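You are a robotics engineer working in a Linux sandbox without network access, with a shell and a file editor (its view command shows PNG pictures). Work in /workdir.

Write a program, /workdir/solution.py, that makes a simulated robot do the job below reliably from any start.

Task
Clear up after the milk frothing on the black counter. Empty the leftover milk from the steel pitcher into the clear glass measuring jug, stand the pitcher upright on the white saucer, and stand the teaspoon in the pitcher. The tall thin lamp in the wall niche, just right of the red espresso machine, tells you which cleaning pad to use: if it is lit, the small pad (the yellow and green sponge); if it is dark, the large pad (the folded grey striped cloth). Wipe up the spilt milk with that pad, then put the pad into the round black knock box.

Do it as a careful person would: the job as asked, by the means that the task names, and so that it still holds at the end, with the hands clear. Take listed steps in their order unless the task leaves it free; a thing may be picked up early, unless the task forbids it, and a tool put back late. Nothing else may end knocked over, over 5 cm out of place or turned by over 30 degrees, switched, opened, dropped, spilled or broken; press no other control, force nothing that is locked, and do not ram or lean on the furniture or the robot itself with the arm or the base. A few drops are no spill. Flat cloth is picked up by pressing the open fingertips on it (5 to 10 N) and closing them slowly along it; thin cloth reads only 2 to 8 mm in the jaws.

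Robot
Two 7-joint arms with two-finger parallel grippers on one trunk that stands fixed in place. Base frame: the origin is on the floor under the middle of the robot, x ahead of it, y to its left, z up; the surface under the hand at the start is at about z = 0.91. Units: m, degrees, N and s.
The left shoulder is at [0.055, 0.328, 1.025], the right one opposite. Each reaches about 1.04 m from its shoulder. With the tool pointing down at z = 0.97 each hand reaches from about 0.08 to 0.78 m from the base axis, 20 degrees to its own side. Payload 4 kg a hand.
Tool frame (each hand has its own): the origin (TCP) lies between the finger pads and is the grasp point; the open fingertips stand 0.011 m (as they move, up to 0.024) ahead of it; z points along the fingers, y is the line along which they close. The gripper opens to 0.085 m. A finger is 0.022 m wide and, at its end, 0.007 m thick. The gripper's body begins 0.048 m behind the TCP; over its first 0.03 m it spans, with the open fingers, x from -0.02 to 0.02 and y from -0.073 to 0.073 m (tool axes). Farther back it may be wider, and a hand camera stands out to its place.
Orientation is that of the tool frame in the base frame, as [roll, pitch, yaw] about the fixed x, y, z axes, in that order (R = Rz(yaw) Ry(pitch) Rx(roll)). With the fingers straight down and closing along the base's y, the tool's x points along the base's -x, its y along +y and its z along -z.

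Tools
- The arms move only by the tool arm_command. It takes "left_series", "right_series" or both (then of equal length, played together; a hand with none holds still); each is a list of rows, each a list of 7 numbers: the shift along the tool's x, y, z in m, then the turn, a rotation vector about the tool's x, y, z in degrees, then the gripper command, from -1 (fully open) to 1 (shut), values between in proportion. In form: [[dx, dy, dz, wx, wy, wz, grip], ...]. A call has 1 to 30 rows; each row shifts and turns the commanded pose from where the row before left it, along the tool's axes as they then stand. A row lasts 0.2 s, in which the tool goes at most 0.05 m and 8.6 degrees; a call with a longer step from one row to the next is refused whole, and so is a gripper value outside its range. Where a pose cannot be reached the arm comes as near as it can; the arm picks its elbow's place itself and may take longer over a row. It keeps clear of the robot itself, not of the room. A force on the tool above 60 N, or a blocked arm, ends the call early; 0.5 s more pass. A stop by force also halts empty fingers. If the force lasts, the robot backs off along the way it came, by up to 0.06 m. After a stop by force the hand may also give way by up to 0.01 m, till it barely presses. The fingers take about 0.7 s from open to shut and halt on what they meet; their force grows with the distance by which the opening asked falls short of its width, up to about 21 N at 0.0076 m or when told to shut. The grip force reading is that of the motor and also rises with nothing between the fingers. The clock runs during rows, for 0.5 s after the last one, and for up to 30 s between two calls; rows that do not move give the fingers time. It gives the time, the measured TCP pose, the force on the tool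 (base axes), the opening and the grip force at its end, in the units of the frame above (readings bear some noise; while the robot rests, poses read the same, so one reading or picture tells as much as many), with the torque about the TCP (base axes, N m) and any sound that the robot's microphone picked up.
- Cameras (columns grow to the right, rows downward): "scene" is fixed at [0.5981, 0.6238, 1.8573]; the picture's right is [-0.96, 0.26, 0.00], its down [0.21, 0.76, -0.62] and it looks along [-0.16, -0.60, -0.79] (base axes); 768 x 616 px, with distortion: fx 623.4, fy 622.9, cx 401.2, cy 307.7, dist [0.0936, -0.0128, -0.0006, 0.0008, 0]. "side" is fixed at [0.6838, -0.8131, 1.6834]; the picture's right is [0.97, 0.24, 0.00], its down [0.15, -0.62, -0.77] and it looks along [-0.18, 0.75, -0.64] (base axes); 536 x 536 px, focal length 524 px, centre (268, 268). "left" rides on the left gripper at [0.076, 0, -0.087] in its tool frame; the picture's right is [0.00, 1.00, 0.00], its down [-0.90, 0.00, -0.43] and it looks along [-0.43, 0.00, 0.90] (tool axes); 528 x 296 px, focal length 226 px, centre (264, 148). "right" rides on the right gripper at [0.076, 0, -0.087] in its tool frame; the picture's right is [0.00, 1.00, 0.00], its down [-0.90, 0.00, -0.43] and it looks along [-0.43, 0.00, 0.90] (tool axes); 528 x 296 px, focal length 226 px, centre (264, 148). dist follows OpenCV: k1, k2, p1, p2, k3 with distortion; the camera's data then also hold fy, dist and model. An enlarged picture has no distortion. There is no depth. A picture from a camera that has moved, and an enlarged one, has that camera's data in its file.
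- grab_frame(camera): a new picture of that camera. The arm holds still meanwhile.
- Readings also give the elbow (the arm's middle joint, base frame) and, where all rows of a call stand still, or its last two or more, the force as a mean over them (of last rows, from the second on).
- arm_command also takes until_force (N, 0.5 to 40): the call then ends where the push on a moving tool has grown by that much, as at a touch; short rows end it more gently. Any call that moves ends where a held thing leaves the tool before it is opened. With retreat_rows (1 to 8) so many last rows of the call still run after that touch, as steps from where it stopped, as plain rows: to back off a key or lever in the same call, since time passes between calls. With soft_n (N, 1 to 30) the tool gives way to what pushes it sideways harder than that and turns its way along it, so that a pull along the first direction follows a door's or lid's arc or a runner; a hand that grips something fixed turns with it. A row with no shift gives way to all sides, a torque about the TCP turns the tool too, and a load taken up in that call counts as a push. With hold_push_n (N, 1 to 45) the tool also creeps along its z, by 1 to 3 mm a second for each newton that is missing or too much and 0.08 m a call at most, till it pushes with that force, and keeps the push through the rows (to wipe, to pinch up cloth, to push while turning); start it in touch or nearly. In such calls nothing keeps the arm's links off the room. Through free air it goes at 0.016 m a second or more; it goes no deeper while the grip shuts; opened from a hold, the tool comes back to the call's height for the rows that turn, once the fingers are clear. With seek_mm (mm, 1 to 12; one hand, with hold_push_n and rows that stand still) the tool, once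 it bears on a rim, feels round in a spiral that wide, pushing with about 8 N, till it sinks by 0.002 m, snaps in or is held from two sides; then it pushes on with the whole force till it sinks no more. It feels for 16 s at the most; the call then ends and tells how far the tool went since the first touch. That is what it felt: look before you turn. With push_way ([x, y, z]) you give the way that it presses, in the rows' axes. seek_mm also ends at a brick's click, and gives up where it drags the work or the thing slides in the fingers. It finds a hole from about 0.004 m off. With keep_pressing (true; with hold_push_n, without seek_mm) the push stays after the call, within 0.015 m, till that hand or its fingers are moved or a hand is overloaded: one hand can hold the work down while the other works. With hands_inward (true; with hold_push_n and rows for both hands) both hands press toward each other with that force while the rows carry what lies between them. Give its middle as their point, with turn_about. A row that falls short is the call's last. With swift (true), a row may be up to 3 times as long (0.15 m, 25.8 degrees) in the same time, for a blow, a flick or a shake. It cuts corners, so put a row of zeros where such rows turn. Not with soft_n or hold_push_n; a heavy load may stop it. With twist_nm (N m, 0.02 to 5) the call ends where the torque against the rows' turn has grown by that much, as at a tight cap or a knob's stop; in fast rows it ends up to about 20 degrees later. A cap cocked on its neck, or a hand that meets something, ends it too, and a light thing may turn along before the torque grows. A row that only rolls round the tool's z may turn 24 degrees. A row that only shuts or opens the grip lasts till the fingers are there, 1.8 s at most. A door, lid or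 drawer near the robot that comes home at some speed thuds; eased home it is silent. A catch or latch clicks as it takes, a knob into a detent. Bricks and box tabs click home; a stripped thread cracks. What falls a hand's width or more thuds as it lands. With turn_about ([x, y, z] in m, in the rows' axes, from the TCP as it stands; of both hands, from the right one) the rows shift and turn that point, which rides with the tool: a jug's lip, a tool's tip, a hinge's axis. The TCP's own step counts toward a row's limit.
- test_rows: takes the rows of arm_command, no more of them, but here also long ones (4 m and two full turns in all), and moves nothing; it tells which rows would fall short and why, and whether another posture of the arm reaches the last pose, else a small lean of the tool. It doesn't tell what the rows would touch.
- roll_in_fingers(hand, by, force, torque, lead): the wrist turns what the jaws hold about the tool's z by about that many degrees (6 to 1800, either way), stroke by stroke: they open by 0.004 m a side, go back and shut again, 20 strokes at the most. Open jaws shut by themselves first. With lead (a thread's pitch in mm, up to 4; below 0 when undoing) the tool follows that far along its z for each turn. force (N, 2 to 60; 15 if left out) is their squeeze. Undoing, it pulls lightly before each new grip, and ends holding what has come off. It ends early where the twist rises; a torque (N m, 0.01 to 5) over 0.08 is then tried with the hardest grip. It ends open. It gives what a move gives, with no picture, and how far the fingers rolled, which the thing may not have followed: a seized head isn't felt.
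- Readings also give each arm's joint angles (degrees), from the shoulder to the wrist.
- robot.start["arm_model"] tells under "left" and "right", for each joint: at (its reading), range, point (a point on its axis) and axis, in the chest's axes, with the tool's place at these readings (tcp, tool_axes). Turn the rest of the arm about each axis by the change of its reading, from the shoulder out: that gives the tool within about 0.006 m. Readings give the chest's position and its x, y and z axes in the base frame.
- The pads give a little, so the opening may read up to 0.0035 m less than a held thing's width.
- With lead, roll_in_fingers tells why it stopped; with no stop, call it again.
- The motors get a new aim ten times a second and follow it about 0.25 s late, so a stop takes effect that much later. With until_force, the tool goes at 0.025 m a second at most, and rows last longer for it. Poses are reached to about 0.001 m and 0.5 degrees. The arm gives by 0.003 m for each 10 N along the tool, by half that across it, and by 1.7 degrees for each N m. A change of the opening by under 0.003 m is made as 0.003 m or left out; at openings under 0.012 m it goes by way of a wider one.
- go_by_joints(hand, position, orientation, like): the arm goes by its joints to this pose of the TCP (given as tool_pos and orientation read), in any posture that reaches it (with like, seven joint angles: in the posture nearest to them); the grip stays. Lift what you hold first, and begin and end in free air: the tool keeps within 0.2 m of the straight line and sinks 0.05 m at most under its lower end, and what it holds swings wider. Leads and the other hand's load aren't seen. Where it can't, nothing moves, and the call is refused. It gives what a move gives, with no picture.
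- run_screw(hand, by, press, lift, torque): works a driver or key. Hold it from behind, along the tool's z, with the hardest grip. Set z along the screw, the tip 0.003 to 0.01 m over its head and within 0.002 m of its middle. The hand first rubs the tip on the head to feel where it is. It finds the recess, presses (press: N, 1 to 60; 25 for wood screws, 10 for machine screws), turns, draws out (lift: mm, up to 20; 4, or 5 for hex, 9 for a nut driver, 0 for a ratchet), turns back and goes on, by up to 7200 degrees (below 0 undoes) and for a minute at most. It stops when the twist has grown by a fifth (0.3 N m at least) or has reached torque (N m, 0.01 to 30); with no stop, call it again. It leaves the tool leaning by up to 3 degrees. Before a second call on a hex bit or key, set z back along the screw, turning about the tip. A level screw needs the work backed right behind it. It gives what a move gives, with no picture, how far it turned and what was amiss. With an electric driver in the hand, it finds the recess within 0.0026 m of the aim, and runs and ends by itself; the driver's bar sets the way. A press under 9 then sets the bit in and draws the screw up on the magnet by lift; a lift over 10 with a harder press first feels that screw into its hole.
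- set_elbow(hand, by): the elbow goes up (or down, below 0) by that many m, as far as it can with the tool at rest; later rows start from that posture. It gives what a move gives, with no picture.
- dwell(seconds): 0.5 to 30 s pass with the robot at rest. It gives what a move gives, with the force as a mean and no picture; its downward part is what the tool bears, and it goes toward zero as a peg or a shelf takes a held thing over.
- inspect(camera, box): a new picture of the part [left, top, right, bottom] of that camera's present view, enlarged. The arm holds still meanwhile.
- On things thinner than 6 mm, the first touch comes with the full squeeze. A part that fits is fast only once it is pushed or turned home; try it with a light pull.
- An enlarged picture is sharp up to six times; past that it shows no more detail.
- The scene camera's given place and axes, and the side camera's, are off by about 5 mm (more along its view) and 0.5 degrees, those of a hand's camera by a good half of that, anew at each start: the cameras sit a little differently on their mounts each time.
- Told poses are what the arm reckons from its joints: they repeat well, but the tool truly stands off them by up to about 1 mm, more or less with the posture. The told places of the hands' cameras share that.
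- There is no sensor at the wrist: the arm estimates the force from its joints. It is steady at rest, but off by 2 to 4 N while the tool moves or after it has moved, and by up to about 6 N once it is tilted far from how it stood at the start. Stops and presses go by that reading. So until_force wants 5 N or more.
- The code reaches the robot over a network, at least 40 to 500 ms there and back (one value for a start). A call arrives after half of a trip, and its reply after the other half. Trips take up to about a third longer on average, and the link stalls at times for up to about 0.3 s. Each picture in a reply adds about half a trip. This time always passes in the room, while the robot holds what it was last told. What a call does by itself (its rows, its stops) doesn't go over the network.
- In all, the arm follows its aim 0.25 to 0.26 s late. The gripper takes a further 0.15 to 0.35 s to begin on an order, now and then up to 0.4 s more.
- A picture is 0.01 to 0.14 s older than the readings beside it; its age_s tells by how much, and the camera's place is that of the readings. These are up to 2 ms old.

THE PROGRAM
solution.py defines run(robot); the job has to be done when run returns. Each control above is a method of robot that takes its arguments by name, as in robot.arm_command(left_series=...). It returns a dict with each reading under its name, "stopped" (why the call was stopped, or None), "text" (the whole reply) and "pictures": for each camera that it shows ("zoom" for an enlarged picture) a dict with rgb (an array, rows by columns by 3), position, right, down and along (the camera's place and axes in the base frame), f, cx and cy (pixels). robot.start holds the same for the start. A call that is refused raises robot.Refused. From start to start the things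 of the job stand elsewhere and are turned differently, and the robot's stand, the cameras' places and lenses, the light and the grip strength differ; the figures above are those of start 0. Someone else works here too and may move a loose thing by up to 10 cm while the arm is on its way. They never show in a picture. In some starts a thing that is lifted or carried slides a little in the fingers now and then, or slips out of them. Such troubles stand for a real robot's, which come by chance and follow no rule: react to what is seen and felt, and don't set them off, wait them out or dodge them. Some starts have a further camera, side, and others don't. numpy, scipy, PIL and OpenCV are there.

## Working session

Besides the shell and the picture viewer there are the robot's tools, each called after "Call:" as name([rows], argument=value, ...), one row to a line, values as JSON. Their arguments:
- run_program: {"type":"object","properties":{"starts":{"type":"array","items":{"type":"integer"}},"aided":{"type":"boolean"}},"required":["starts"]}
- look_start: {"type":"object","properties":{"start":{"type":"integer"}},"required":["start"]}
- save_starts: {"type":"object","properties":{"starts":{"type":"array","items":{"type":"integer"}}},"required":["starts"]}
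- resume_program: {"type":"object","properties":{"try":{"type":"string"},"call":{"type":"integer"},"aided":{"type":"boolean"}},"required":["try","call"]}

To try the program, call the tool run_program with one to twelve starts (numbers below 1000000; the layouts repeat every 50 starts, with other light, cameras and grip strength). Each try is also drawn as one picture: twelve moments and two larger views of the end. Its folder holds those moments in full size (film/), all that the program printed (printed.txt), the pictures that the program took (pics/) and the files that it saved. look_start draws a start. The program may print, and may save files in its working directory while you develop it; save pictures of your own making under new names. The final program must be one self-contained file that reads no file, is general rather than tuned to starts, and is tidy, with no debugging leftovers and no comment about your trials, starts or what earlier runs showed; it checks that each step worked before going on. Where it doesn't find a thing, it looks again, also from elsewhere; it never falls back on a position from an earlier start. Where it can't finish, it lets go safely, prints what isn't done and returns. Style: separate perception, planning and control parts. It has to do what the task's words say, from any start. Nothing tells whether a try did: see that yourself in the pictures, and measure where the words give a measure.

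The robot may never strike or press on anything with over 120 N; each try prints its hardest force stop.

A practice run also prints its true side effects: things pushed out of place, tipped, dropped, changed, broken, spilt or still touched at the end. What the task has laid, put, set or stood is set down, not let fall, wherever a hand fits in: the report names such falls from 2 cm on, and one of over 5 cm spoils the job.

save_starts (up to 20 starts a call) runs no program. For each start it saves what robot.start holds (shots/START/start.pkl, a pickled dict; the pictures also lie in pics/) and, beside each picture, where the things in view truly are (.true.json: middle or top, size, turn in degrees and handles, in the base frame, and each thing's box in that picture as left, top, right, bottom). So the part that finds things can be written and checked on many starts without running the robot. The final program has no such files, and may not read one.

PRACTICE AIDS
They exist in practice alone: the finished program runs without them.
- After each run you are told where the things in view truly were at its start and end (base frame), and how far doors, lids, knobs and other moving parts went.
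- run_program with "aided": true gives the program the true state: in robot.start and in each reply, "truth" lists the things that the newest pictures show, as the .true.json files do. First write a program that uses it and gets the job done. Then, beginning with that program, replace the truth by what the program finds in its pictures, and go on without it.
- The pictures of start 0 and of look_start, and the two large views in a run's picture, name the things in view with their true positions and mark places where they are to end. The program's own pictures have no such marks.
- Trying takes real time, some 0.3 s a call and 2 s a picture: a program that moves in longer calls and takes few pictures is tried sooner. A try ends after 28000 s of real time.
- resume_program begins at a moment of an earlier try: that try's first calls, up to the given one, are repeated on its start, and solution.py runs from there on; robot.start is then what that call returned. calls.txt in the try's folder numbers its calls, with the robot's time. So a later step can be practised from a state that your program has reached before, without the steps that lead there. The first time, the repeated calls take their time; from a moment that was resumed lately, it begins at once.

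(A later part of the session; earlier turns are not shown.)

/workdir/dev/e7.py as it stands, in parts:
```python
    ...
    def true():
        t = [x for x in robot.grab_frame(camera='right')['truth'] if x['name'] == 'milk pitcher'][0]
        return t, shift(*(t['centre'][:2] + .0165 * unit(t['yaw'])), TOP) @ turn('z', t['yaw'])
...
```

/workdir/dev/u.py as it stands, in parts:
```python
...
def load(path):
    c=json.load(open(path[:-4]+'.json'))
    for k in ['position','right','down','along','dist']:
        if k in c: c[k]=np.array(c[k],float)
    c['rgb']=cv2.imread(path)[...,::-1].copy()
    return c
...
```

```bash
cd /workdir && cat src/50_ways* src/60_control*
```

```text
# ---------------------------------------------------------------- planning: the ways to do each step

@dataclass(frozen=True)
class Pinch:
    """The fingers' opening before a grip, the opening asked of them, and the range that they read in it."""
    spread: float
    squeeze: float
    reads: tuple


PINCHES = {
    "pitcher": Pinch(0.026, 0.0, (0.003, 0.012)),
    "pitcher's neck": Pinch(FULL_OPENING, 0.0, (0.05, 0.078)),
    "spoon": Pinch(0.03, 0.0, (0.002, 0.014)),
    "sponge": Pinch(FULL_OPENING, 0.03, (0.03, 0.05)),
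    "cloth": Pinch(FULL_OPENING, 0.0, (0.0015, 0.03)),
}


def ring(radius, height, thickness):
    return np.c_[arc(radius), np.tile((height, thickness), (49, 1))]


# Balls round each thing that is carried, in its own axes.
BALLS = {
    "pitcher": np.array([(0, 0, 0.025, 0.046), (0, 0, 0.07, 0.042), (-0.05, 0, 0.065, 0.03)]),
    "spoon": np.array([(x, 0, 0.007, 0.016) for x in np.linspace(-0.056, 0.056, 5)]),
    "sponge": np.array([(x, y, 0.015, 0.024) for x in (-0.029, 0, 0.029) for y in (-0.014, 0.014)]),
    "cloth": np.array([(0, 0, -0.005, 0.06)]),
}

# What a hand that reaches into a thing has to miss, as balls in that thing's axes.
WALLS = {
    "pitcher": np.vstack([ring(0.032, 0.095, 0.002), (-0.047, 0, 0.084, 0.011), (-0.061, 0, 0.076, 0.011), (0, 0, 0.04, 0.045)]),
    "knock box": np.vstack([ring(0.0675, height, 0.003) for height in (0.117, 0.1, 0.083, 0.066)]
                           + [[(x, 0, 0.1, 0.009) for x in np.linspace(-0.06, 0.06, 17)]]),
}


def furniture(machine):
    """Boxes round the espresso machine with its handles, the row of tools by the wall, the screen and the wall."""
    if machine is None:
        return [((0.2, -3, 0), (3, 3, TOP + 0.13))] + furniture(MACHINE_KEEP_OUT)
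    x, y = machine
    return [((x - 0.03, y - 0.05, 0), (3, 3, 1.45)), ((x - 0.125, y + 0.125, 0), (3, 3, 1.45)),
            ((x + 0.165, -3, 0), (3, 3, 1.005)), ((x + 0.075, -3, 1.36), (3, 3, 3)), ((x + 0.32, -3, 0), (3, 3, 3))]


def watching(side):
    """Poses out of the way, from which the hand's camera overlooks the counter."""
    sign = 1 if side == "left" else -1
    return [Option([tool_pose((0.40, sign * (0.37 + aside), 1.33), -15 * sign, 45 + steeper)], 5 * abs(aside) + 0.02 * steeper)
            for aside, steeper in itertools.product((0, 0.05, -0.05), (0, 15))]


def facing_lamp(attempt):
    """Poses from which the left hand's camera looks past the espresso machine into the niche."""
    point = np.array([0.45, 0.27, 1.28]) + attempt * np.array([0.03, -0.07, -0.01])
    return [Option([tool_pose(point, 25 + 4 * attempt, descent, False)], descent - 45) for descent in (45, 50)]


def overlooking(point, attempt):
    """Poses from which a hand's camera looks down on a point, from another side at each attempt."""
    liked = (0, 50, -50)[attempt % 3]
    return [Option([tool_pose(point, heading, descent) @ shift(z=-0.27)], 0.01 * (abs(heading - liked) + abs(descent - 55)))
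            for heading, descent in itertools.product(range(-100, 101, 25), (40, 55, 70))]


def low_grip(x, height, descent, opening, camera_ahead):
    """A grip that points along a thing's x axis and has the fingertips' lowest corner at (x, 0, height)."""
    return tool_pose((x, 0, height), 0, descent, camera_ahead) @ shift(0.011 if camera_ahead else -0.011, 0, -tip_reach(opening))


def grips(name):
    """The tool's poses in a thing's own axes by which it can be taken, each with its cost."""
    if name == "pitcher":                       # by the handle's strap, which leans a little; it hangs on the inner finger
        strap = shift(-0.068, 0, 0.0695) @ turn("y", 6)
        return [(strap @ tool_pose((0, 0, -0.0002 * descent), side, descent) @ shift(z=0.003), 0.03 * (descent - 10))
                for side, descent in itertools.product((90, -90), (10, 17, 24, 30))]
    if name == "spoon":                         # by the handle, pointing toward the bowl
        return [(low_grip(-0.033, 0.0, descent, 0.0, ahead), 0.02 * abs(descent - 70))
                for descent, ahead in itertools.product((80, 70, 60), (True, False))]
    if name == "sponge":                        # across its width, behind the middle
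        return [(turn("z", end) @ low_grip(-0.014, 0.004, descent, PINCHES[name].squeeze, ahead), 0.02 * (descent - 35) + 0.2 * (not ahead))
                for end, descent, ahead in itertools.product((0, 180), (35, 45, 55, 65), (True, False))]
    return [(tool_pose((0, 0, 0.02), heading, 90), 0.0) for heading in (90, -90)]


def makeshift_grips(name):
    """Grips from above, which serve only to shunt a thing to a handier place."""
    if name == "pitcher":                       # by the neck, clear of spout and handle
        return [(tool_pose((0, 0, 0.087), end + skew, descent, ahead), 0.005 * (abs(skew) + abs(descent - 75)))
                for end, skew, descent, ahead in itertools.product((0, 180), (0, -35, 35), (55, 70, 90), (True, False))]
    x, height = (-0.033, 0.0) if name == "spoon" else (-0.01, 0.004)
    return [(low_grip(x + 0.02 * (descent > 90), height, descent, PINCHES[name].squeeze, ahead), 0.01 * abs(descent - 85))
            for descent, ahead in itertools.product((45, 60, 75, 90, 105, 120, 135), (True, False))]


def standoff(name, pose):
    """Where the hand is before it goes in to a grip."""
    rise, back = (0.0, 0.085) if name == "pitcher" else (0.06, 0.04)
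    return shift(z=rise) @ pose @ shift(z=-back)


def taking(name, choice, thing, _):
    """In to one of a choice of grips, and up."""
    for grip, cost in choice:
        pose = thing.pose @ grip
        yield Option([standoff(name, pose), pose, shift(z=0.14 if name == "pitcher" else 0.11) @ pose], cost, grip)


def shunting(name, spots, thing, _):
    """In to a makeshift grip, just over the counter to one of some spots, and out."""
    for (grip, cost), spot in itertools.product(makeshift_grips(name), spots):
        carry = [shift(z=SKIM) @ pose @ grip for pose in between(thing.pose, spot.pose, np.linspace(0, 1, 5))]
        yield Option([standoff(name, thing.pose @ grip), thing.pose @ grip, *carry, standoff(name, spot.pose @ grip)], cost, grip)


def pouring(jug, grip):
    """The pitcher tips about its lip, which comes down over the middle of the jug."""
    for heading in range(0, 360, 15):
        lip = jug.place[:2] - 0.012 * unit(heading)
        heights = jug.place[2] + 0.112 + np.interp(POUR_TILTS, (0, 45, 90, 120), (0.135, 0.08, 0.055, 0.05))
        poses = [shift(*lip, height) @ turn("z", heading) @ turn("y", tilt) @ shift(-0.038, 0, -0.095) @ grip
                 for tilt, height in zip(POUR_TILTS, heights)]
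        yield Option(poses + poses[-2::-1])


def standing(spots, grip):
    """Down onto one of some spots, and back out along the fingers."""
    for spot in spots:
        near = shift(z=SKIM) @ spot.pose @ grip
        yield Option([shift(z=0.1) @ near, near, near @ shift(z=-0.085)])


def onto_saucer(saucer, grip):
    return standing([Sighting(saucer.place + (0, 0, SAUCER_WELL), yaw, 0.0) for yaw in range(0, 360, 15)], grip)


def into_pitcher(pitcher, grip):
    """The spoon goes in bowl first, till it is just over the bottom; then the fingers draw back."""
    for heading, lean in itertools.product(range(0, 360, 20), (0, 8, 16)):
        axes = shift(*pitcher.place) @ turn("z", heading)
        spoon = shift(z=0.060) @ turn("y", 90 - lean) @ shift(-0.02, 0, -0.008) @ grip
        above = shift(-0.05 * np.sin(np.radians(lean)), 0, 0.13) @ spoon
        yield Option([axes @ above, axes @ spoon, shift(z=0.02) @ axes @ spoon @ shift(z=-0.06)], 0.01 * abs(lean - 8))


def wiping(spill, grip):
    """Down on the middle of the milk, to and fro across it in lanes, and up."""
    for heading, (margin, cost) in itertools.product(range(0, 360, 15), ((0.02, 0.0), (0.005, 0.5), (-0.01, 1.0))):
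        local = spill @ turn("z", heading)[:2, :2]
        low, high = local.min(0), local.max(0)
        middle, (along, across) = (low + high) / 2, np.maximum((high - low) / 2 + (margin, margin - 0.025), (0.02, 0.008))
        lanes = np.linspace(-across, across, max(3, int(np.ceil(across / 0.015)) + 1))
        strokes = [(way * end * along, lane) for lane, way in zip(lanes, itertools.cycle((1, -1))) for end in (-1, 1)]
        poses = [turn("z", heading) @ shift(*(middle + stop), TOP) @ grip for stop in [(0, 0)] + strokes + [(0, 0)]]
        yield Option([shift(z=0.08) @ poses[0]] + poses + [shift(z=0.14) @ poses[-1]], cost)


def into_box(box, grip):
    """The pad goes far end first between the bar and the wall, as far down as the fingers reach."""
    held = turn("y", 90) @ turn("z", 180 * (grip[0, 2] < 0)) @ shift(z=-0.0145) @ grip
    for end, side, sway, lean, depth in itertools.product((0, 180), (1, -1), (0, -12, 12), (0, 12, 24), np.arange(0, 0.05, 0.008)):
        gap = box.pose @ turn("z", 90 + end) @ shift(side * 0.032, 0, 0.105) @ turn("y", side * lean)
        above, inside = (gap @ shift(z=height) @ turn("x", sway) @ held for height in (0.11, -depth))
        yield Option([above, inside, above], 15 * (0.045 - depth) + 0.015 * abs(sway) + 0.008 * lean)


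@dataclass
class Load:
    """What a hand holds, the tool's pose in that thing's axes, and how the fingers are set."""
    name: str
    grip: np.ndarray
    pinch: Pinch = None

    @property
    def balls(self):
        return shape_at(np.linalg.inv(self.grip), BALLS[self.name])


@dataclass
class Errand:
    """A move at a thing: its ways for a place and a grip, and the fingers' widest opening on them.

    The hand and its load keep clear of the target, or they "touch" it, or reach "into" it.
    """
    target: str
    ways: object
    opening: float
    contact: str = None


POUR = Errand("jug", pouring, 0.01)
ONTO_SAUCER = Errand("saucer", onto_saucer, PINCHES["pitcher"].spread, "touch")
INTO_PITCHER = Errand("pitcher", into_pitcher, 0.025, "into")
WIPE = Errand("spill", wiping, 0.03, "touch")
INTO_BOX = Errand("knock box", into_box, 0.07, "into")


def fetching(name, choice):
    return Errand(name, functools.partial(taking, name, choice), PINCHES[name].spread, "touch")


class Foresight:
    """Plans errands among the things as they were last seen."""

    def __init__(self, scene, arms):
        self.scene, self.arms = scene, arms

    def space(self, arm, without=(), walls=np.zeros((0, 4))):
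        other = next(other for other in self.arms if other is not arm)
        limbs = np.vstack([other.kinematics.link_balls(other.joints), shape_at(other.pose, hand_shape(FULL_OPENING))])
        return Space(TRUNK + self.scene.cylinders(without), furniture(self.scene.machine), np.vstack([limbs + (0, 0, 0, 0.03), walls]))

    def planner(self, arm, load, errand=None):
        hand = hand_shape(errand.opening if errand else FULL_OPENING)
        shape = np.vstack([hand, load.balls]) if load else hand_shape(FULL_OPENING)
        upright = load.grip[2, :3] if load and load.name == "pitcher" else None
        carried = [load.name] if load else []
        space = self.space(arm, carried)
        if errand is None or errand.contact is None:
            return Planner(arm.kinematics, shape, space, shape, space, upright)
        if errand.contact == "touch":
            return Planner(arm.kinematics, shape, space, shape if load else hand, self.space(arm, carried + [errand.target]), upright)
        walls = shape_at(self.scene.things[errand.target].pose, WALLS[errand.target])
        return Planner(arm.kinematics, shape, space, hand, self.space(arm, carried + [errand.target], walls), upright)

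    def plans(self, arm, joints, load, errand):
        place = self.scene.spill if errand is WIPE else self.scene.things.get(errand.target)
        return self.planner(arm, load, errand).plans(joints, errand.ways(place, load and load.grip))

    def cost_after(self, arm, joints, load, errands):
        """The cost of doing errands one after another; infinite where one of them cannot be done."""
        cost = 0.0
        for errand in errands:
            plan = next(self.plans(arm, joints, load, errand), None)
            if plan is None:
                return np.inf
            cost, joints = cost + plan.cost, plan.end
        return cost

    def grasp(self, errand, sequel):
        """The arm and the plan for taking a thing such that the errands of `sequel` can follow, or None."""
        thing, found = self.scene.things[errand.target], []
        for arm in sorted(self.arms, key=lambda arm: distance(arm.kinematics.shoulder, thing.place)):
            tried = {}
            for plan in self.plans(arm, arm.joints, None, errand):
                costs = tried.setdefault(id(plan.option), [])
                if len(costs) < 2 and not np.isfinite(costs).any():
                    costs.append(plan.cost + self.cost_after(arm, plan.end, Load(errand.target, plan.option.detail), sequel))
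                    found += [(costs[-1], arm, plan)] if np.isfinite(costs[-1]) else []
                if len(found) >= 3 or len(tried) > 12:
                    break
            if found:
                return min(found, key=lambda entry: entry[0])[1:]
        return None

    def shunt(self, name, sequel, pinch):
        """The errand of moving a thing along the counter to where it can well be taken for `sequel`."""
        def within_reach(spot):
            gaps = [space.clearance(shape_at(pose, BALLS[name])) for pose in between(thing.pose, spot.pose, np.linspace(0, 1, 12))]
            return min(gaps) > min(0.008, gaps[0] - 0.002)

        def handy(spot):
            scene = copy.copy(self.scene)
            scene.things = {**scene.things, name: spot}
            return Foresight(scene, self.arms).grasp(fetching(name, [entry for entry in grips(name) if entry[1] < 0.3]), sequel)

        thing = self.scene.things[name]
        arm = nearest(self.arms, thing.place)
        space = self.space(arm, [name, "spill"])
        spots = filter(handy, itertools.islice(filter(within_reach, self.free_spots(arm, name, thing.place)), 60))
        return Errand(name, functools.partial(shunting, name, list(itertools.islice(spots, 4))), pinch.spread, "touch")

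    def aside(self, arm):
        """The errand of setting the load down on the open counter."""
        spots = self.free_spots(arm, arm.load.name, arm.pose[:3, 3])[:60]
        return Errand(None, lambda _, grip: standing(spots, grip), arm.load.pinch.spread)

    def free_spots(self, arm, name, near):
        """Spots with room round them; those that are handy for an arm and near a point come first."""
        space, shoulder, spots = self.space(arm, [name]), arm.kinematics.shoulder, []
        pointing = heading_of(grips(name)[0][0][:2, 2]) if name != "cloth" else 0
        edge = self.scene.machine[0] - COUNTER_FRONT
        for x, y in itertools.product(np.arange(edge + 0.1, edge + 0.46, 0.05), np.arange(-0.55, 0.46, 0.05)):
            reach = distance((x, y), shoulder)
            room = space.clearance(np.array([(x, y, TOP, LOOKS[name].size)]))
            for slant in (0, 180, -40, 40, 140, 220) if room > 0.01 else ():
                yaw = heading_of(np.array((x, y)) - shoulder[:2]) - pointing + slant
                cost = abs(reach - 0.55) + 0.2 * shortfall(room, 0.1) + 0.001 * abs(wrapped(2 * slant)) / 2
                spots.append((cost + distance((x, y), near), Sighting(np.array([x, y, TOP]), yaw, 0.0)))
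        return [spot for _, spot in sorted(spots, key=lambda entry: entry[0])]


def nearest(arms, point):
    return min(arms, key=lambda arm: distance(arm.kinematics.shoulder, point))


# ---------------------------------------------------------------- control

class Trouble(Exception):
    """A step did not go as planned."""


class NoWay(Trouble):
    """No motion was found for a step."""


class Refusal(Trouble):
    """The robot did not take a call."""


class Link:
    """The robot and its latest readings."""

    def __init__(self, robot):
        self.robot, self.readings = robot, robot.start

    def call(self, control, **arguments):
        try:
            reply = getattr(self.robot, control)(**arguments)
        except self.robot.Refused as refusal:
            raise Refusal(f"{control} was refused: {refusal}") from None
        if "time" in reply:
            self.readings = reply
        return reply


class Arm:
    """Moves one arm and its gripper."""

    def __init__(self, link, side):
        self.link, self.side = link, side
        self.kinematics = Kinematics(link.robot.start, side)
        self.grip = -1.0
        self.load = None
        self.trail = []                         # the poses by which the hand has gone in among the things

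    def reading(self, name):
        return np.array(self.link.readings[f"{self.side}_{name}"])

    @property
    def pose(self):
        pose = shift(*self.reading("tool_pos"))
        pose[:3, :3] = Rotation.from_euler("xyz", self.reading("orientation"), degrees=True).as_matrix()
        return pose

    @property
    def joints(self):
        return np.radians(self.reading("joint angles"))

    @property
    def opening(self):
        return float(self.reading("opening"))

    def holds(self):
        """Whether the fingers still bear on the load."""
        low, high = self.load.pinch.reads
        return low < self.opening < high and self.reading("grasp_force") > 2.5

    def limbs(self):
        """Chains of balls that cover the arm and its load in a picture."""
        load = [shape_at(self.pose, self.load.balls)] if self.load else []
        return self.kinematics.limbs(self.joints, self.opening) + load

    def send(self, rows, **options):
        """Plays rows, as many calls as they take; gives the reason if they were stopped."""
        calls = -(-len(rows) // MAX_ROWS)
        for part in np.array_split(np.array(rows, float), calls):
            stopped = self.link.call("arm_command", **{f"{self.side}_series": part.tolist()}, **options)["stopped"]
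            if stopped:
                return stopped
        return None

    def rows(self, waypoints, pace):
        poses = [self.pose] + subdivided([self.pose] + list(waypoints), *pace, eased=True)
        steps = [np.linalg.inv(a) @ b for a, b in zip(poses, poses[1:])]
        return [[*step[:3, 3], *Rotation.from_matrix(step[:3, :3]).as_rotvec(degrees=True), self.grip] for step in steps]

    def move(self, waypoints, pace=BRISK):
        """Takes the tool through the waypoints and checks that it has arrived."""
        stopped = self.send(self.rows(waypoints, pace))
        way, angle = separation(self.pose, waypoints[-1])
        if stopped or way > 0.012 or angle > 4:
            raise Trouble(stopped or f"the {self.side} hand fell short")

    def feel(self, goal, force=6.0, pace=CREEP):
        """Goes toward a pose until the hand meets something; tells whether it did."""
        return self.send(self.rows([goal], pace), until_force=force) is not None

    def slide(self, waypoints, force, pace=GENTLE):
        """Goes along the waypoints while bearing down on the counter."""
        down = self.pose[:3, :3].T @ [0, 0, -1]
        stopped = self.send(self.rows(waypoints, pace), hold_push_n=force, push_way=down.tolist())
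        if stopped:
            raise Trouble(stopped)

    def set_opening(self, opening, rows=1, **options):
        """Drives the fingers to an opening, over so many rows."""
        goal = float(np.clip(1 - 2 * opening / FULL_OPENING, -1, 1))
        if goal != self.grip:
            steps = list(np.linspace(self.grip, goal, rows + 1)[1:]) + [goal, goal]
            self.grip = goal
            self.send([[0, 0, 0, 0, 0, 0, grip] for grip in steps], **options)

    def take_posture(self, joints, splits=4):
        """Goes by the joints, in shorter hops where the robot will not make a long one."""
        pose = self.kinematics.forward(joints)[0]
        angles = Rotation.from_matrix(pose[:3, :3]).as_euler("xyz", degrees=True)
        try:
            reply = self.link.call("go_by_joints", hand=self.side, position=pose[:3, 3].tolist(),
                                   orientation=angles.tolist(), like=np.degrees(joints).tolist())
        except Refusal:
            if not splits:
                raise
            self.take_posture((self.joints + joints) / 2, splits - 1)
            self.take_posture(joints, splits - 1)
            return
        if reply["stopped"] or np.abs(self.joints - joints).max() > np.radians(25):
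            raise Trouble(reply["stopped"] or f"the {self.side} arm took another posture")

    def lead_in(self, plan):
        """Brings the arm to the first pose of a plan."""
        for joints in plan.route:
            if np.abs(joints - self.joints).max() > 0.02:
                self.take_posture(joints)

    def back_out(self):
        """Returns along the trail."""
        trail, self.trail = self.trail, []
        if trail:
            here = np.argmin([np.dot(separation(self.pose, pose), (1, 0.002)) for pose in trail])
            self.move(trail[max(here - 1, 0)::-1], GENTLE)
```

```bash
cd /workdir && cat src/70_job* dev/debug.py dev/resume.py dev/per.py dev/dry.py dev/build.sh
```

```text
class Worker:
    """Both arms and the cameras: takes things, brings them somewhere and puts them down."""

    def __init__(self, robot):
        self.link = Link(robot)
        self.left, self.right = self.arms = [Arm(self.link, side) for side in SIDES]
        self.eyes = Eyes(self.link, self.arms)
        self.scene = Scene(self.eyes)
        self.foresight = Foresight(self.scene, self.arms)

    def holder(self, name):
        return next((arm for arm in self.arms if arm.load and arm.load.name == name), None)

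    def go(self, arm, options):
        """Takes an arm through free air to the best of some poses; tells whether there was a way."""
        if np.dot(separation(arm.pose, options[0].path[0]), (1, 0.002)) < 0.02:
            return True
        plan = self.foresight.planner(arm, arm.load).plan(arm.joints, options)
        if plan:
            arm.lead_in(plan)
        return plan is not None

    def stand_by(self, arm):
        if not self.go(arm, watching(arm.side)):
            raise Trouble(f"the {arm.side} arm has no free way back")

    def locate(self, name, idle):
        """Sights a thing; where that fails, looks again from elsewhere with the idle arms."""
        thing = self.scene.sight(name)
        for attempt in range(4 if idle else 0):
            if thing:
                break
            known = self.scene.things.get(name)
            point = known.place if known and attempt < 2 else np.array([0.55, (0.25, -0.3)[attempt % 2], TOP])
            arm = nearest(idle, point)
            if self.go(arm, overlooking(point, attempt)):
                thing = self.scene.sight(name)
                self.stand_by(arm)
        if thing is None:
            raise Trouble(f"the {name} is not to be seen")
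        return thing

    def approach(self, errand, choose):
        """Leads a hand to the start of an errand, and on after the target if that has been moved.

        `choose` gives the arm and its plan. Gives the arm and the path, fitted to a last look at the target.
        """
        for _ in range(4):
            before, chosen = self.scene.things[errand.target], choose()
            if chosen is None:
                raise NoWay(f"no arm has a way to the {errand.target}")
            arm, plan = chosen
            idle = [other for other in self.arms if other is not arm]
            self.stand_by(*idle)
            arm.lead_in(plan)
            after = self.locate(errand.target, idle)
            if not after.differs(before, LOOKS[errand.target]):
                path = [after.pose @ np.linalg.inv(before.pose) @ pose for pose in plan.option.path]
                if self.foresight.planner(arm, arm.load, errand).can_follow(arm.joints, path):
                    return arm, path
        raise Trouble(f"the hand does not get to the {errand.target}")

    def bring(self, arm, errand):
        """Carries the load to the start of an errand; gives the path from there on."""
        def choose():
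            plan = next(self.foresight.plans(arm, arm.joints, arm.load, errand), None)
            return plan and (arm, plan)

        path = self.approach(errand, choose)[1]
        self.check_hold(arm)
        return path

    def take(self, name, sequel):
        """Takes a thing such that the errands of `sequel` can be done, if need be from a handier place; gives the arm."""
        arm = self.holder(name)
        if arm:
            return arm
        for needed in [name] + [errand.target for errand in sequel if errand is not WIPE]:
            if needed not in self.scene.things:
                self.locate(needed, self.arms)
        try:
            return self.pick_up(name, sequel)
        except NoWay:
            self.shunt(name, sequel)
            return self.pick_up(name, sequel)

    def pick_up(self, name, sequel):
        arm, (pose, lifted) = self.seize(fetching(name, grips(name)), sequel, PINCHES[name])
        arm.trail = [lifted, pose]
        arm.back_out()
        self.check_hold(arm)
        return arm

    def shunt(self, name, sequel):
        """Moves a thing along the counter to where it can be picked up."""
        pinch = PINCHES["pitcher's neck" if name == "pitcher" else name]
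        arm, (_, *carry, away) = self.seize(self.foresight.shunt(name, sequel, pinch), [], pinch)
        arm.trail = []
        arm.move(carry, GENTLE)
        self.put_down(arm, (carry[-1], carry[-1], away))

    def seize(self, errand, sequel, pinch):
        """Closes a hand on the target of an errand; gives the arm and the path from the grip on."""
        name = errand.target
        arm, (start, pose, *rest) = self.approach(errand, lambda: self.foresight.grasp(errand, sequel))
        arm.trail = [start, pose]
        arm.move([start], GENTLE)
        arm.set_opening(pinch.spread)
        self.close_on(arm, name, pose, pinch.squeeze)
        arm.load = Load(name, np.linalg.inv(self.scene.things[name].pose) @ arm.pose, pinch)
        self.check_hold(arm)
        self.scene.remove(name)
        return arm, [pose, *rest]

    @staticmethod
    def close_on(arm, name, pose, squeeze):
        if name == "spoon":
            arm.move([shift(z=0.007) @ pose], GENTLE)
            if not arm.feel(shift(z=-0.012) @ pose):
                raise Trouble("the fingers did not meet the counter")
            arm.move([shift(z=0.002) @ arm.pose], CREEP)
            arm.set_opening(squeeze, rows=3)
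        elif name == "cloth":
            arm.move([shift(z=0.012) @ pose], GENTLE)
            if not arm.feel(shift(z=-0.02) @ pose):
                raise Trouble("the fingers did not meet the cloth")
            arm.set_opening(squeeze, rows=15, hold_push_n=7)
        else:
            arm.move([pose], GENTLE)
            arm.set_opening(squeeze, rows=3)

    @staticmethod
    def check_hold(arm):
        if not arm.holds():
            raise Trouble(f"the {arm.load.name} is not in the fingers")

    def release(self, arm, opening, way_out):
        """Opens the fingers, draws them off and takes the arm out of the way."""
        arm.set_opening(opening, rows=3)
        arm.load, arm.trail = None, [way_out, arm.pose]
        arm.back_out()
        arm.set_opening(FULL_OPENING)
        self.stand_by(arm)

    def put_down(self, arm, path):
        """Lowers the load till it stands, and lets go."""
        above, near, away = path
        name, arm.trail = arm.load.name, [above, near]
        arm.move([above, shift(z=0.008) @ near], GENTLE)
        if not arm.feel(shift(z=-0.03) @ near, pace=(0.003, 2)):
            raise Trouble(f"the {name} did not come to stand")
        self.check_hold(arm)
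        self.scene.expect(name, shift(z=-SKIM) @ near @ np.linalg.inv(arm.load.grip))
        self.release(arm, arm.load.pinch.spread, arm.pose @ np.linalg.inv(near) @ away)

    def put_aside(self, arm):
        """Sets the load down on a free part of the counter."""
        plan = next(self.foresight.plans(arm, arm.joints, arm.load, self.foresight.aside(arm)), None)
        if plan is None:
            raise NoWay(f"there is no free place for the {arm.load.name}")
        arm.lead_in(plan)
        self.put_down(arm, plan.option.path)

    def recover(self):
        """Gets the hands clear after a step has gone wrong, and looks where everything is."""
        for arm in self.arms:
            if arm.load and not arm.holds():
                self.scene.loose.add(arm.load.name)
                arm.set_opening(arm.load.pinch.spread)
                arm.load = None
            arm.back_out()
            if arm.load:
                self.put_aside(arm)
            arm.set_opening(FULL_OPENING)
            self.stand_by(arm)
        self.scene.survey(self.eyes.views())


# ---------------------------------------------------------------- the job

class Job:
    """The steps in their order. Each can be taken up again after it has gone wrong."""

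    def __init__(self, robot):
        self.worker = Worker(robot)
        self.eyes, self.scene = self.worker.eyes, self.worker.scene
        self.pad = None

    def look_round(self):
        """Reads the lamp, sets the cameras right and finds the things."""
        worker, lit, views = self.worker, None, list(self.eyes.first)
        for attempt in range(3):
            if (lit is None or self.scene.machine is None) and worker.go(worker.left, facing_lamp(attempt)):
                views.append(self.eyes.view("left"))
                lit = read_lamp(self.eyes.close_up(views[-1], LAMP_NICHE, 0.22))
                self.scene.machine = find_machine(views[-1:])
        if lit is None or self.scene.machine is None:
            raise Trouble("the lamp beside the espresso machine is not to be seen")
        self.pad = "sponge" if lit else "cloth"
        for arm in worker.arms:
            worker.stand_by(arm)
        overview = self.eyes.views()
        self.eyes.mounts = calibrate(views + overview)
        self.scene.survey(overview)
        self.scene.find_spill()

    def empty_pitcher(self):
        arm = self.worker.take("pitcher", [POUR, ONTO_SAUCER])
        path = self.worker.bring(arm, POUR)
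        arm.trail = path[:len(POUR_TILTS)]
        arm.move(arm.trail[:4], GENTLE)
        arm.move(arm.trail[4:], (0.01, 2))
        self.worker.link.call("dwell", seconds=2.0)
        arm.back_out()
        self.worker.check_hold(arm)
        self.scene.sight("jug")

    def stand_pitcher(self):
        worker = self.worker
        arm = worker.take("pitcher", [ONTO_SAUCER])
        worker.put_down(arm, worker.bring(arm, ONTO_SAUCER))
        saucer = self.scene.things["saucer"]
        self.scene.loose.discard("saucer")
        if distance(worker.locate("pitcher", worker.arms).place, saucer.place) > 0.015:
            raise Trouble("the pitcher does not stand in the middle of the saucer")

    def stand_spoon(self):
        worker = self.worker
        arm = worker.take("spoon", [INTO_PITCHER])
        above, inside, away = worker.bring(arm, INTO_PITCHER)
        arm.trail = [above, inside]
        arm.move([above, between(above, inside, [0.15])[0]], GENTLE)
        arm.feel(inside)
        worker.check_hold(arm)
        worker.release(arm, INTO_PITCHER.opening, arm.pose @ np.linalg.inv(inside) @ away)
        self.scene.sight("pitcher")

    def wipe_up(self):
        worker = self.worker
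        if not self.scene.find_spill():
            raise Trouble("the spilt milk is not to be seen")
        arm = worker.take(self.pad, [WIPE, INTO_BOX])
        plan = next(worker.foresight.plans(arm, arm.joints, arm.load, WIPE), None)
        if plan is None:
            raise Trouble("the pad does not reach the milk")
        arm.lead_in(plan)
        above, down, *strokes, lifted = plan.option.path
        arm.trail = [above, down]
        arm.move([above, shift(z=0.012) @ down], GENTLE)
        if not arm.feel(shift(z=-0.015) @ down):
            raise Trouble("the pad did not meet the counter")
        sag = shift(z=arm.pose[2, 3] - down[2, 3])
        arm.slide([sag @ pose for pose in strokes], 6)
        arm.trail = [lifted, down]
        arm.back_out()
        worker.check_hold(arm)
        views = self.eyes.views()
        self.eyes.close_ups(views, np.r_[self.scene.spill.mean(0), TOP], 0.06)

    def bin_pad(self):
        worker = self.worker
        arm = worker.take(self.pad, [INTO_BOX])
        above, inside, _ = worker.bring(arm, INTO_BOX)
        arm.trail = [above, inside]
        arm.move([above, between(above, inside, [0.2])[0]], GENTLE)
        arm.feel(inside)
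        worker.check_hold(arm)
        worker.release(arm, INTO_BOX.opening, above)
        self.scene.sight("knock box")

    def attempt(self, step):
        """Tries a step till it has worked; gives the last trouble where it has not."""
        for attempt in range(ATTEMPTS):
            try:
                if attempt:
                    self.worker.recover()
                return step()
            except Trouble as trouble:
                print(f"{step.__name__}: {trouble}")
                last = trouble
        return last

    def run(self):
        steps = {"read the lamp": self.look_round,
                 "empty the pitcher into the jug": self.empty_pitcher,
                 "stand the pitcher on the saucer": self.stand_pitcher,
                 "stand the teaspoon in the pitcher": self.stand_spoon,
                 "wipe up the spilt milk": self.wipe_up,
                 "put the pad into the knock box": self.bin_pad}
        for index, step in enumerate(steps.values()):
            if self.attempt(step):
                print("Not done:", "; ".join(list(steps)[index:]))
                return
        print("All done.")


def run(robot):
    Job(robot).run()


# ---- dev only
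import time as _time, traceback as _tb, pickle as _pickle
_LOG = open('log.txt', 'w'); _T0 = _time.time(); _N = [0]; _TR = {}; _JOB = []; _DUMP = []
_NAMES = {'pitcher': 'milk pitcher', 'jug': 'measuring jug', 'spoon': 'teaspoon', 'cloth': 'bar cloth'}
def _log(*a): print(*a, file=_LOG, flush=True)
_call = Link.call
def _logged(self, control, **kw):
    _N[0] += 1
    r = _call(self, control, **kw)
    for x in r.get('truth') or []: _TR[x['name']] = x
    if control in ('grab_frame', 'inspect'):
        return r
    h = kw.get('hand') or ('left' if 'left_series' in kw else 'right')
    extra = {k: v for k, v in kw.items() if k in ('until_force', 'hold_push_n')}
    n = len(kw.get(h + '_series', []))
    dq = np.round(np.array(r[h + '_joint angles']) - kw['like']).astype(int).tolist() if 'like' in kw else ''
    _log('#%d %.0f/%.0f' % (_N[0], r['time'], _time.time() - _T0), control[:3], h[0], n or '', extra or '', r[h + '_tool_pos'], 'F', r[h + '_force'], 'o', r[h + '_opening'], r[h + '_grasp_force'], dq,
         (r['stopped'] or '')[:150], [l for l in r['text'].split('\n') if 'sound' in l or 'heard' in l] or '')
    return r
Link.call = _logged
def _true(name):
    t = _TR.get(_NAMES.get(name, name))
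    if t is None: return None
    if 'corners' in t and name in ('sponge', 'cloth'):
        C = np.array(t['corners']); a, b = C[1] - C[0], C[2] - C[1]
        return np.r_[C[:, :2].mean(0), heading_of(a if np.hypot(*a[:2]) > np.hypot(*b[:2]) else b)]
    yaw = t.get('yaw', 0)
    return np.r_[np.array(t['centre'][:2]) + {'pitcher': .0165, 'jug': .0205}.get(name, 0) * unit(yaw), yaw + 90 * (name == 'knock box')]
def _err(name, s):
    t = _true(name); p = LOOKS[name].period or 1e-9
    e = '' if t is None else ' err %.0f %.0f %.0f' % (*(1000 * (s.place[:2] - t[:2])), (s.yaw - t[2] + p / 2) % p - p / 2)
    return '%s %.3f %.3f %.0f s%.2f%s' % (name, *s.place[:2], s.yaw, s.score, e)
_sight = Scene.sight
def _s(self, name):
    n = _N[0]; r = _sight(self, name); _log('  SIGHT #%d-%d' % (n + 1, _N[0]), _err(name, r) if r else name + ' NONE'); return r
Scene.sight = _s
_survey = Scene.survey
def _sv(self, views):
    old = dict(self.things); _survey(self, views)
    for k, v in self.things.items():
        if old.get(k) is not v: _log('  SURVEY', _err(k, v))
Scene.survey = _sv
_li = Arm.lead_in
def _l(self, plan):
    p = plan.option.path[min(1, len(plan.option.path) - 1)]
    _log('  PLAN', self.side, 'cost %.2f/%.2f' % (plan.cost, plan.option.cost), 'hd %.0f dsc %.0f cam %.1f' % (heading_of(p[:2, 2]), -np.degrees(np.arcsin(p[2, 2])), p[2, 0]), p[:3, 3].round(3), np.degrees(plan.route[-1]).round().astype(int)); _li(self, plan)
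Arm.lead_in = _l
_ch = Worker.check_hold
def _c(self, arm):
    t = _TR.get(_NAMES.get(arm.load.name, arm.load.name))
    if t:
        want = arm.pose @ np.linalg.inv(arm.load.grip)
        _log('  HOLD', arm.load.name, 'centre in own axes', (1000 * placed(np.linalg.inv(want), t['centre'])).round(), {k: v for k, v in t.items() if k not in ('name', 'centre', 'box', 'size', 'handles')} if arm.load.name != 'sponge' else (1000 * placed(np.linalg.inv(want), t['corners'])).round().astype(int).tolist())
    _ch(arm)
Worker.check_hold = _c
_at = Job.attempt
def _a(self, step):
    _log('STEP', step.__name__, '#%d' % _N[0]); _JOB[:] = [self]; return _at(self, step)
Job.attempt = _a
_ti = Trouble.__init__
def _t(self, *a): _log('TROUBLE', *a); _ti(self, *a)
Trouble.__init__ = _t
_vo = Eyes.view_of
def _v(self, camera, picture):
    v = _vo(self, camera, picture)
    _DUMP.append(dict(n=_N[0], camera=camera, mount=self.mounts[camera], limbs=[l for a in self.arms for l in a.limbs()], picture={k: x for k, x in picture.items() if k != 'rgb'},
                      arms={a.side: (a.pose, a.opening, a.load and (a.load.name, a.load.grip)) for a in self.arms}, truth=dict(_TR),
                      things={k: (s.place, s.yaw) for k, s in _JOB[0].scene.things.items()} if _JOB else {}, spill=_JOB[0].scene.spill if _JOB else None))
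    return v
Eyes.view_of = _v
_run = run
def run(robot):
    try: _run(robot)
    finally: _pickle.dump(_DUMP, open('views.pkl', 'wb')); _log('END')


def resumed(robot, n, job=True):
    import json, glob, pickle
    d = pickle.load(open(f'/workdir/shots/{n % 50}/start.pkl', 'rb'))
    now = robot.dwell(seconds=.5)
    robot.start = {**d, **now, 'pictures': d['pictures']}
    job = Job(robot)
    for a in job.worker.arms:
        if a.opening < .083: a.grip = 1.0
    return job
"""offline perception helpers"""
import pickle,json,glob,sys,time
sys.path.insert(0,'/workdir/dev')
from mont import mont
exec(open('/workdir/dev/exp_head.py').read())
for f in sorted(glob.glob('/workdir/src/[0-4]*.py')): exec(compile(open(f).read(),f,'exec'))
S12=[1,2,3,5,6,7,8,11,12,13,21,32]
np.set_printoptions(precision=4,suppress=True,linewidth=170)
def truth(s):
    T={}
    for f in glob.glob(f'/workdir/shots/{s}/pics/*.true.json'):
        for x in json.load(open(f))['things']: T[x['name']]=x
    o={}
    t=T['milk pitcher']; o['pitcher']=(*(t['centre'][:2]+.0165*unit(t['yaw'])),t['yaw'])
    t=T['measuring jug']; o['jug']=(*(t['centre'][:2]+.0205*unit(t['yaw'])),t['yaw'])
    for k,n in (('saucer','saucer'),('spoon','teaspoon'),('knock box','knock box')): t=T[n]; o[k]=(*t['centre'][:2],t['yaw']+90*(k=='knock box'))
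    for k,n in (('sponge','sponge'),('cloth','bar cloth')):
        if n in T:
            t=T[n]; C=np.array(t['corners']); a,b=C[1]-C[0],C[2]-C[1]
            o[k]=(*C[:,:2].mean(0),heading_of(a if np.hypot(*a[:2])>np.hypot(*b[:2]) else b))
    return o
def limbs_of(start,rd):
    L=[]
    for h in SIDES: L+=Kinematics(start,h).limbs(np.radians(rd[h+'_joint angles']),rd[h+'_opening'])
    return L
def start_views(s):
    d=pickle.load(open(f'/workdir/shots/{s}/start.pkl','rb')); L=limbs_of(d,d)
    return d,[View(n,p,np.eye(4),L) for n,p in d['pictures'].items()]
def survey(s,side=True):
    d,V0=start_views(s); log=pickle.load(open(f'/workdir/runs/015_start{s}/log.pkl','rb'))
    mk=lambda k,cam,m=np.eye(4): View(cam,log[k]['pic'],m,limbs_of(d,log[k]['readings']))
    names=[n for n in d['pictures'] if side or n!='side']
    V1=[mk(n,n) for n in names]
    V0=[v for v in V0 if v.camera in names]
    mounts=calibrate([v for v in V0 if v.camera in SIDES]+[mk('lamp','left')]+V1)
    for v in V0: v.pose=v.told@mounts[v.camera]
    Z={k:mk(k,k.split(':')[0],mounts[k.split(':')[0]]) for k in log if ':' in k and k.split(':')[0] in names}
    Z['lamp']=mk('lampzoom','left',mounts['left']); Z['lampwide']=mk('lamp','left',mounts['left'])
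    return V0,V1,Z,mounts
def tried(run):
    """views of a debug run by call number (my numbering, as in log.txt)"""
    dump=pickle.load(open(f'/workdir/runs/{run}/views.pkl','rb'))[2:]; files=[f for f in sorted(glob.glob(f'/workdir/runs/{run}/pics/*.png'),key=lambda f:int(f.split('/')[-1].split('_')[0])) if '/000_' not in f]
    assert len(dump)==len(files),(len(dump),len(files)); out={}
    class Lazy(dict):
        def __missing__(s,n):
            d,f=out[n]; v=View(d['camera'],{**d['picture'],'rgb':cv2.imread(f)[...,::-1].copy()},d['mount'],d['limbs']); v.info=d; v.zoom='zoom' in f; v.file=f; s[n]=v
            if v.zoom: v.counter_level=s[max(m for m in out if m<n and out[m][0]['camera']==d['camera'] and 'zoom' not in out[m][1])].counter_level
            return v
        def span(s,a,b,zoom=None): return [s[n] for n in range(a,b+1) if n in out and (zoom is None or s[n].zoom==zoom)]
    for d,f in zip(dump,files): out[d['n']]=(d,f)
    return Lazy()
def show(views,cols=3,w=420,mask=True):
    ims=[]
    for v in views:
        im=v.rgb[...,::-1].copy()
        if mask: cv2.drawContours(im,cv2.findContours(1-v.clear,cv2.RETR_LIST,cv2.CHAIN_APPROX_NONE)[0],-1,(255,0,255),1)
        im=cv2.resize(im,(w,int(im.shape[0]*w/im.shape[1])),interpolation=cv2.INTER_AREA); cv2.putText(im,'%d %s'%(v.info['n'],v.camera),(3,14),0,.45,(0,255,255)); ims.append(im)
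    cv2.imwrite('/workdir/dev/m.png',mont(ims,cols))
"""kinematic dry run with true places instead of pictures: python3 dev/dry.py STARTS [seed]"""
import sys,time,pickle,json,glob,traceback
sys.path.insert(0,'/workdir/dev')
import os; os.environ['OMP_NUM_THREADS']=os.environ['OPENBLAS_NUM_THREADS']='1'
exec(open('/workdir/dev/per.py').read())
for f in sorted(glob.glob('/workdir/src/[5-9]*.py')): exec(compile(open(f).read(),f,'exec'))
class Fake:
    class Refused(Exception): pass
    def __init__(s,n):
        s.start=pickle.load(open(f'/workdir/shots/{n}/start.pkl','rb')); s.k={h:Kinematics(s.start,h) for h in SIDES}
        s.q={h:np.radians(s.start[h+'_joint angles']) for h in s.k}; s.d={k:v for k,v in s.start.items() if k!='pictures'}; s.t=0; s.rng=np.random.default_rng(n); s.width=0; s.last={}
    def out(s,stopped=None):
        d=dict(s.d); d['stopped']=stopped
        for h in s.k:
            T=s.k[h].forward(s.q[h])[0]; d[h+'_tool_pos']=T[:3,3].round(4).tolist(); d[h+'_orientation']=Rotation.from_matrix(T[:3,:3]).as_euler('xyz',degrees=True).tolist(); d[h+'_joint angles']=np.degrees(s.q[h]).round(1).tolist()
        return d
    def arm_command(s,**kw):
        for h in s.k:
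            T=s.k[h].forward(s.q[h])[0]; rows=kw.get(h+'_series',[])
            if 'until_force' in kw and len(rows)<20: rows=rows[:len(rows)//2+1]
            for r in rows:
                assert np.linalg.norm(r[:3])<=.05 and np.linalg.norm(r[3:6])<=8.6,r
                D=np.eye(4); D[:3,3]=r[:3]; D[:3,:3]=Rotation.from_rotvec(r[3:6],degrees=True).as_matrix(); T=T@D
                q=s.k[h].reach(s.q[h],T); assert q is not None and s.k[h].margin(q)>-1,('reach',np.degrees(s.q[h]))
                s.q[h]=q; s.t+=.2; s.d[h+'_opening']=max((1-r[6])/2*.085,s.width); s.d[h+'_grasp_force']=20*((1-r[6])/2*.085<s.width); s.width*=(1-r[6])/2*.085<s.width or r[6]>=s.last.get(h,-1); s.last[h]=r[6]
        s.t+=.7
        return s.out('touch' if 'until_force' in kw and len(rows)<20 else None)
    def go_by_joints(s,hand,like,position,orientation):
        q=np.radians(like); T=s.k[hand].forward(q)[0]; q2=s.k[hand].reach(q+np.radians(2)*s.rng.normal(size=7),T)
        s.t+=1+np.degrees(np.abs(q-s.q[hand]).max())/20; s.q[hand]=q if q2 is None else q2; return s.out()
    def __getattr__(s,n): return lambda **kw: s.out()
SHIFT={1:(.05,.05),4:(.1,.1),5:(.1,.1),13:(.05,.1)}
def layout(n,seed=0):
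    T={k:np.array(v) for k,v in truth(n).items()}
    if 'cloth' not in T:
        mp='/workdir/dev/stands.json'; T['cloth']=np.r_[json.load(open(mp))[str(n)],0]
    spill=T['cloth'][:2]+(.02,-.365); machine=T['cloth'][:2]+(.247,.19)
    if seed:
        rng=np.random.default_rng(seed*100+n); R={'pitcher':.07,'jug':.085,'saucer':.061,'spoon':.07,'sponge':.056,'knock box':.07,'cloth':.07}
        for k in T:
            if k!='cloth': T[k][2]=rng.uniform(-180,180)
        k=rng.choice([k for k in T if k!='cloth'])
        for _ in range(100):
            p=T[k][:2]+rng.uniform(.04,.1)*unit(rng.uniform(0,360))
            if all(distance(p,T[o])>R[k]+R[o]+.01 for o in T if o!=k) and distance(p,spill)>R[k]+.04 and machine[0]-.39+R[k]<p[0]<machine[0]+.16-R[k] and p[1]<machine[1]-.06-R[k]: T[k][:2]=p; break
    return T,spill,machine
def dry(n,seed=0,pad='sponge',verbose=False):
    T,spill,machine=layout(n,seed); robot=Fake(n); job=Job(robot); sc=job.scene; w=job.worker; log=[]
    job.eyes.views=lambda:[]; job.eyes.close_ups=lambda *a:[]
    sc.survey=lambda v:None; sc.sight=lambda name: sc.things.get(name)
    def fs(): sc.spill=spill+np.vstack([arc((.035,.025))]); return True
    sc.find_spill=fs
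    def look_round():
        assert w.go(w.left,facing_lamp(0)); sc.machine=machine
        for a in w.arms: w.stand_by(a)
        for k,v in T.items(): sc.things[k]=Sighting(np.r_[v[:2],TOP],v[2],1.)
        fs(); job.pad=pad
    job.look_round=look_round
    co=w.close_on
    def close_on(arm,name,pose,sq):
        robot.width={'pitcher':.006 if arm.opening<.05 else .065,'spoon':.007,'sponge':.032,'cloth':.01}[name]; co(arm,name,pose,sq)
    w.close_on=close_on
    if 'patch' in globals(): patch(job,robot)
    for a in w.arms:
        def li(plan,a=a,f=a.lead_in):
            if len(plan.option.path)>1: log.append('%s%.1f/%d'%(a.side[0],plan.cost,len(plan.route))+('[%.1f]'%plan.option.cost if plan.option.cost>.05 else ''))
            if verbose: print(a.side,plan.cost,[np.degrees(q).round() for q in plan.route])
            f(plan)
        a.lead_in=li
    t=time.time(); print(n,seed,end=': ')
    try: job.run()
    except Exception: traceback.print_exc()
    print('    cpu %.0f sim %.0f'%(time.time()-t,robot.t),*log,flush=True)
if __name__=='__main__':
    ATTEMPTS=int(os.environ.get('ATT',1))
    for n in eval(sys.argv[1]): dry(n,int(sys.argv[2]) if len(sys.argv)>2 else 0,os.environ.get('PAD','sponge'),os.environ.get('V'))
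#!/bin/bash
# dev/build.sh [extra dev files...] : concatenates the sources into solution.py
cd /workdir; cat src/*.py "$@" > solution.py; python3 -m py_compile solution.py && rm -rf __pycache__; wc -l solution.py
```

```bash
cd /workdir && ls runs | tail -14 | tr '\n' ' '; ls runs/024_start8; grep -n -E "PLAN|STEP|TROUBLE|HOLD" runs/024_start8/log.txt | head -14 | cut -c1-220; grep -n -B8 -A1 "TROUBLE" runs/024_start8/log.txt | head -14 | cut -c1-260; python3 - <<'E'
import json,glob
for s in (7,0):
    seen=set()
    for f in glob.glob(f'shots/{s}/pics/*.true.json'):
        for x in json.load(open(f))['things']:
            if x['name'] not in seen and x['name'] not in('milk pitcher','measuring jug','saucer','teaspoon','sponge'):
                seen.add(x['name']); print(s,{k:v for k,v in x.items() if k not in('box','corners')})
E
```

```text
022_start4 023_start4 024_start0 024_start1 024_start12 024_start2 024_start21 024_start3 024_start4 024_start5 024_start6 024_start7 024_start8 024_start9 calls.txt
film
film.png
log.txt
pics
printed.txt
solution.py
views.pkl
1:STEP look_round #0
2:  PLAN left cost 0.30/0.00 hd 25 dsc 45 cam -0.7 [0.45 0.27 1.28] [ 79 -12  30  89  49  86 110]
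4:  PLAN left cost 0.49/0.00 hd -15 dsc 45 cam 0.7 [0.4  0.37 1.33] [-37 -18   0  85 -34  83  47]
7:  PLAN right cost 0.46/0.00 hd 15 dsc 45 cam 0.7 [ 0.4  -0.37  1.33] [-37 -18   0  85 -34  83  47]
15:STEP empty_pitcher #14
17:TROUBLE no arm has a way to the pitcher
18:  PLAN right cost 0.32/0.03 hd -111 dsc 70 cam -0.3 [ 0.38  -0.492  0.997] [-6  9  0 95 19 83 71]
24:  HOLD pitcher centre in own axes [-18.  -1.  48.] {'yaw': -111.0, 'tilt': 0, 'foot_top_z': [0.91, 1.007]}
28:  HOLD pitcher centre in own axes [-19.  -1.  49.] {'yaw': -159.0, 'tilt': 0, 'foot_top_z': [0.91, 1.007]}
31:  PLAN right cost 0.24/0.00 hd 15 dsc 45 cam 0.7 [ 0.4  -0.37  1.33] [-37 -18   0  85 -34  83  47]
33:  PLAN right cost 1.18/0.00 hd -67 dsc 10 cam 1.0 [ 0.449 -0.478  0.977] [  41   38    0  131 -110  -83    4]
43:  HOLD pitcher centre in own axes [-15.   5.  49.] {'yaw': -160.0, 'tilt': 0, 'foot_top_z': [0.91, 1.007]}
45:  HOLD pitcher centre in own axes [-15.   5.  49.] {'yaw': -160.0, 'tilt': 0, 'foot_top_z': [1.05, 1.147]}
46:  PLAN right cost 0.64/0.00 hd -57 dsc 10 cam 0.9 [ 0.753 -0.173  1.135] [  38   60    0   39 -101  -95   74]
9-  SURVEY pitcher 0.380 -0.492 -111 s0.52 err -1 -3 -0
10-  SURVEY knock box 0.650 0.377 100 s0.52 err 1 2 -0
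11-  SURVEY saucer 0.662 -0.431 0 s0.80 err -0 -3 0
12-  SURVEY spoon 0.477 -0.128 -129 s0.63 err -0 0 0
13-  SURVEY sponge 0.562 0.052 33 s0.72 err 0 3 -0
14-  SURVEY cloth 0.379 0.380 104 s0.64 err -2 -1 0
15-STEP empty_pitcher #14
16-  SIGHT #15-21 jug 0.646 -0.231 -166 s0.38 err 0 -2 1
17:TROUBLE no arm has a way to the pitcher
18-  PLAN right cost 0.32/0.03 hd -111 dsc 70 cam -0.3 [ 0.38  -0.492  0.997] [-6  9  0 95 19 83 71]
--
55-#65 127/524 arm r 16  [0.7531, -0.1737, 1.1286] F [-1.7, 2.1, -2.0] o 0.0055 25.1   
56-  HOLD pitcher centre in own axes [-15.   6.  48.] {'yaw': -153.0, 'tilt': 0, 'foot_top_z': [1.061, 1.158]}
57-  SIGHT #66-71 jug 0.648 -0.228 -168 s0.45 err 2 1 -1
7 {'name': 'knock box', 'centre': [0.713, 0.505, 0.97], 'size': [0.14, 0.15, 0.12], 'yaw': -59.0, 'tilt': 0, 'foot_top_z': [0.91, 1.03]}
7 {'name': 'bar cloth', 'centre': [0.479, 0.431, 0.913], 'top_z': 0.925, 'own_corners': [[0.427, 0.475, 0.911], [0.425, 0.469, 0.913], [0.426, 0.468, 0.914], [0.429, 0.472, 0.917]], 'lies_open': 0.28}
0 {'name': 'knock box', 'centre': [0.739, 0.255, 0.97], 'size': [0.14, 0.15, 0.12], 'yaw': 113.0, 'tilt': 0, 'foot_top_z': [0.91, 1.03]}
0 {'name': 'bar cloth', 'centre': [0.479, 0.481, 0.913], 'top_z': 0.925, 'own_corners': [[0.427, 0.525, 0.911], [0.425, 0.519, 0.913], [0.426, 0.518, 0.914], [0.429, 0.522, 0.917]], 'lies_open': 0.28}
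```

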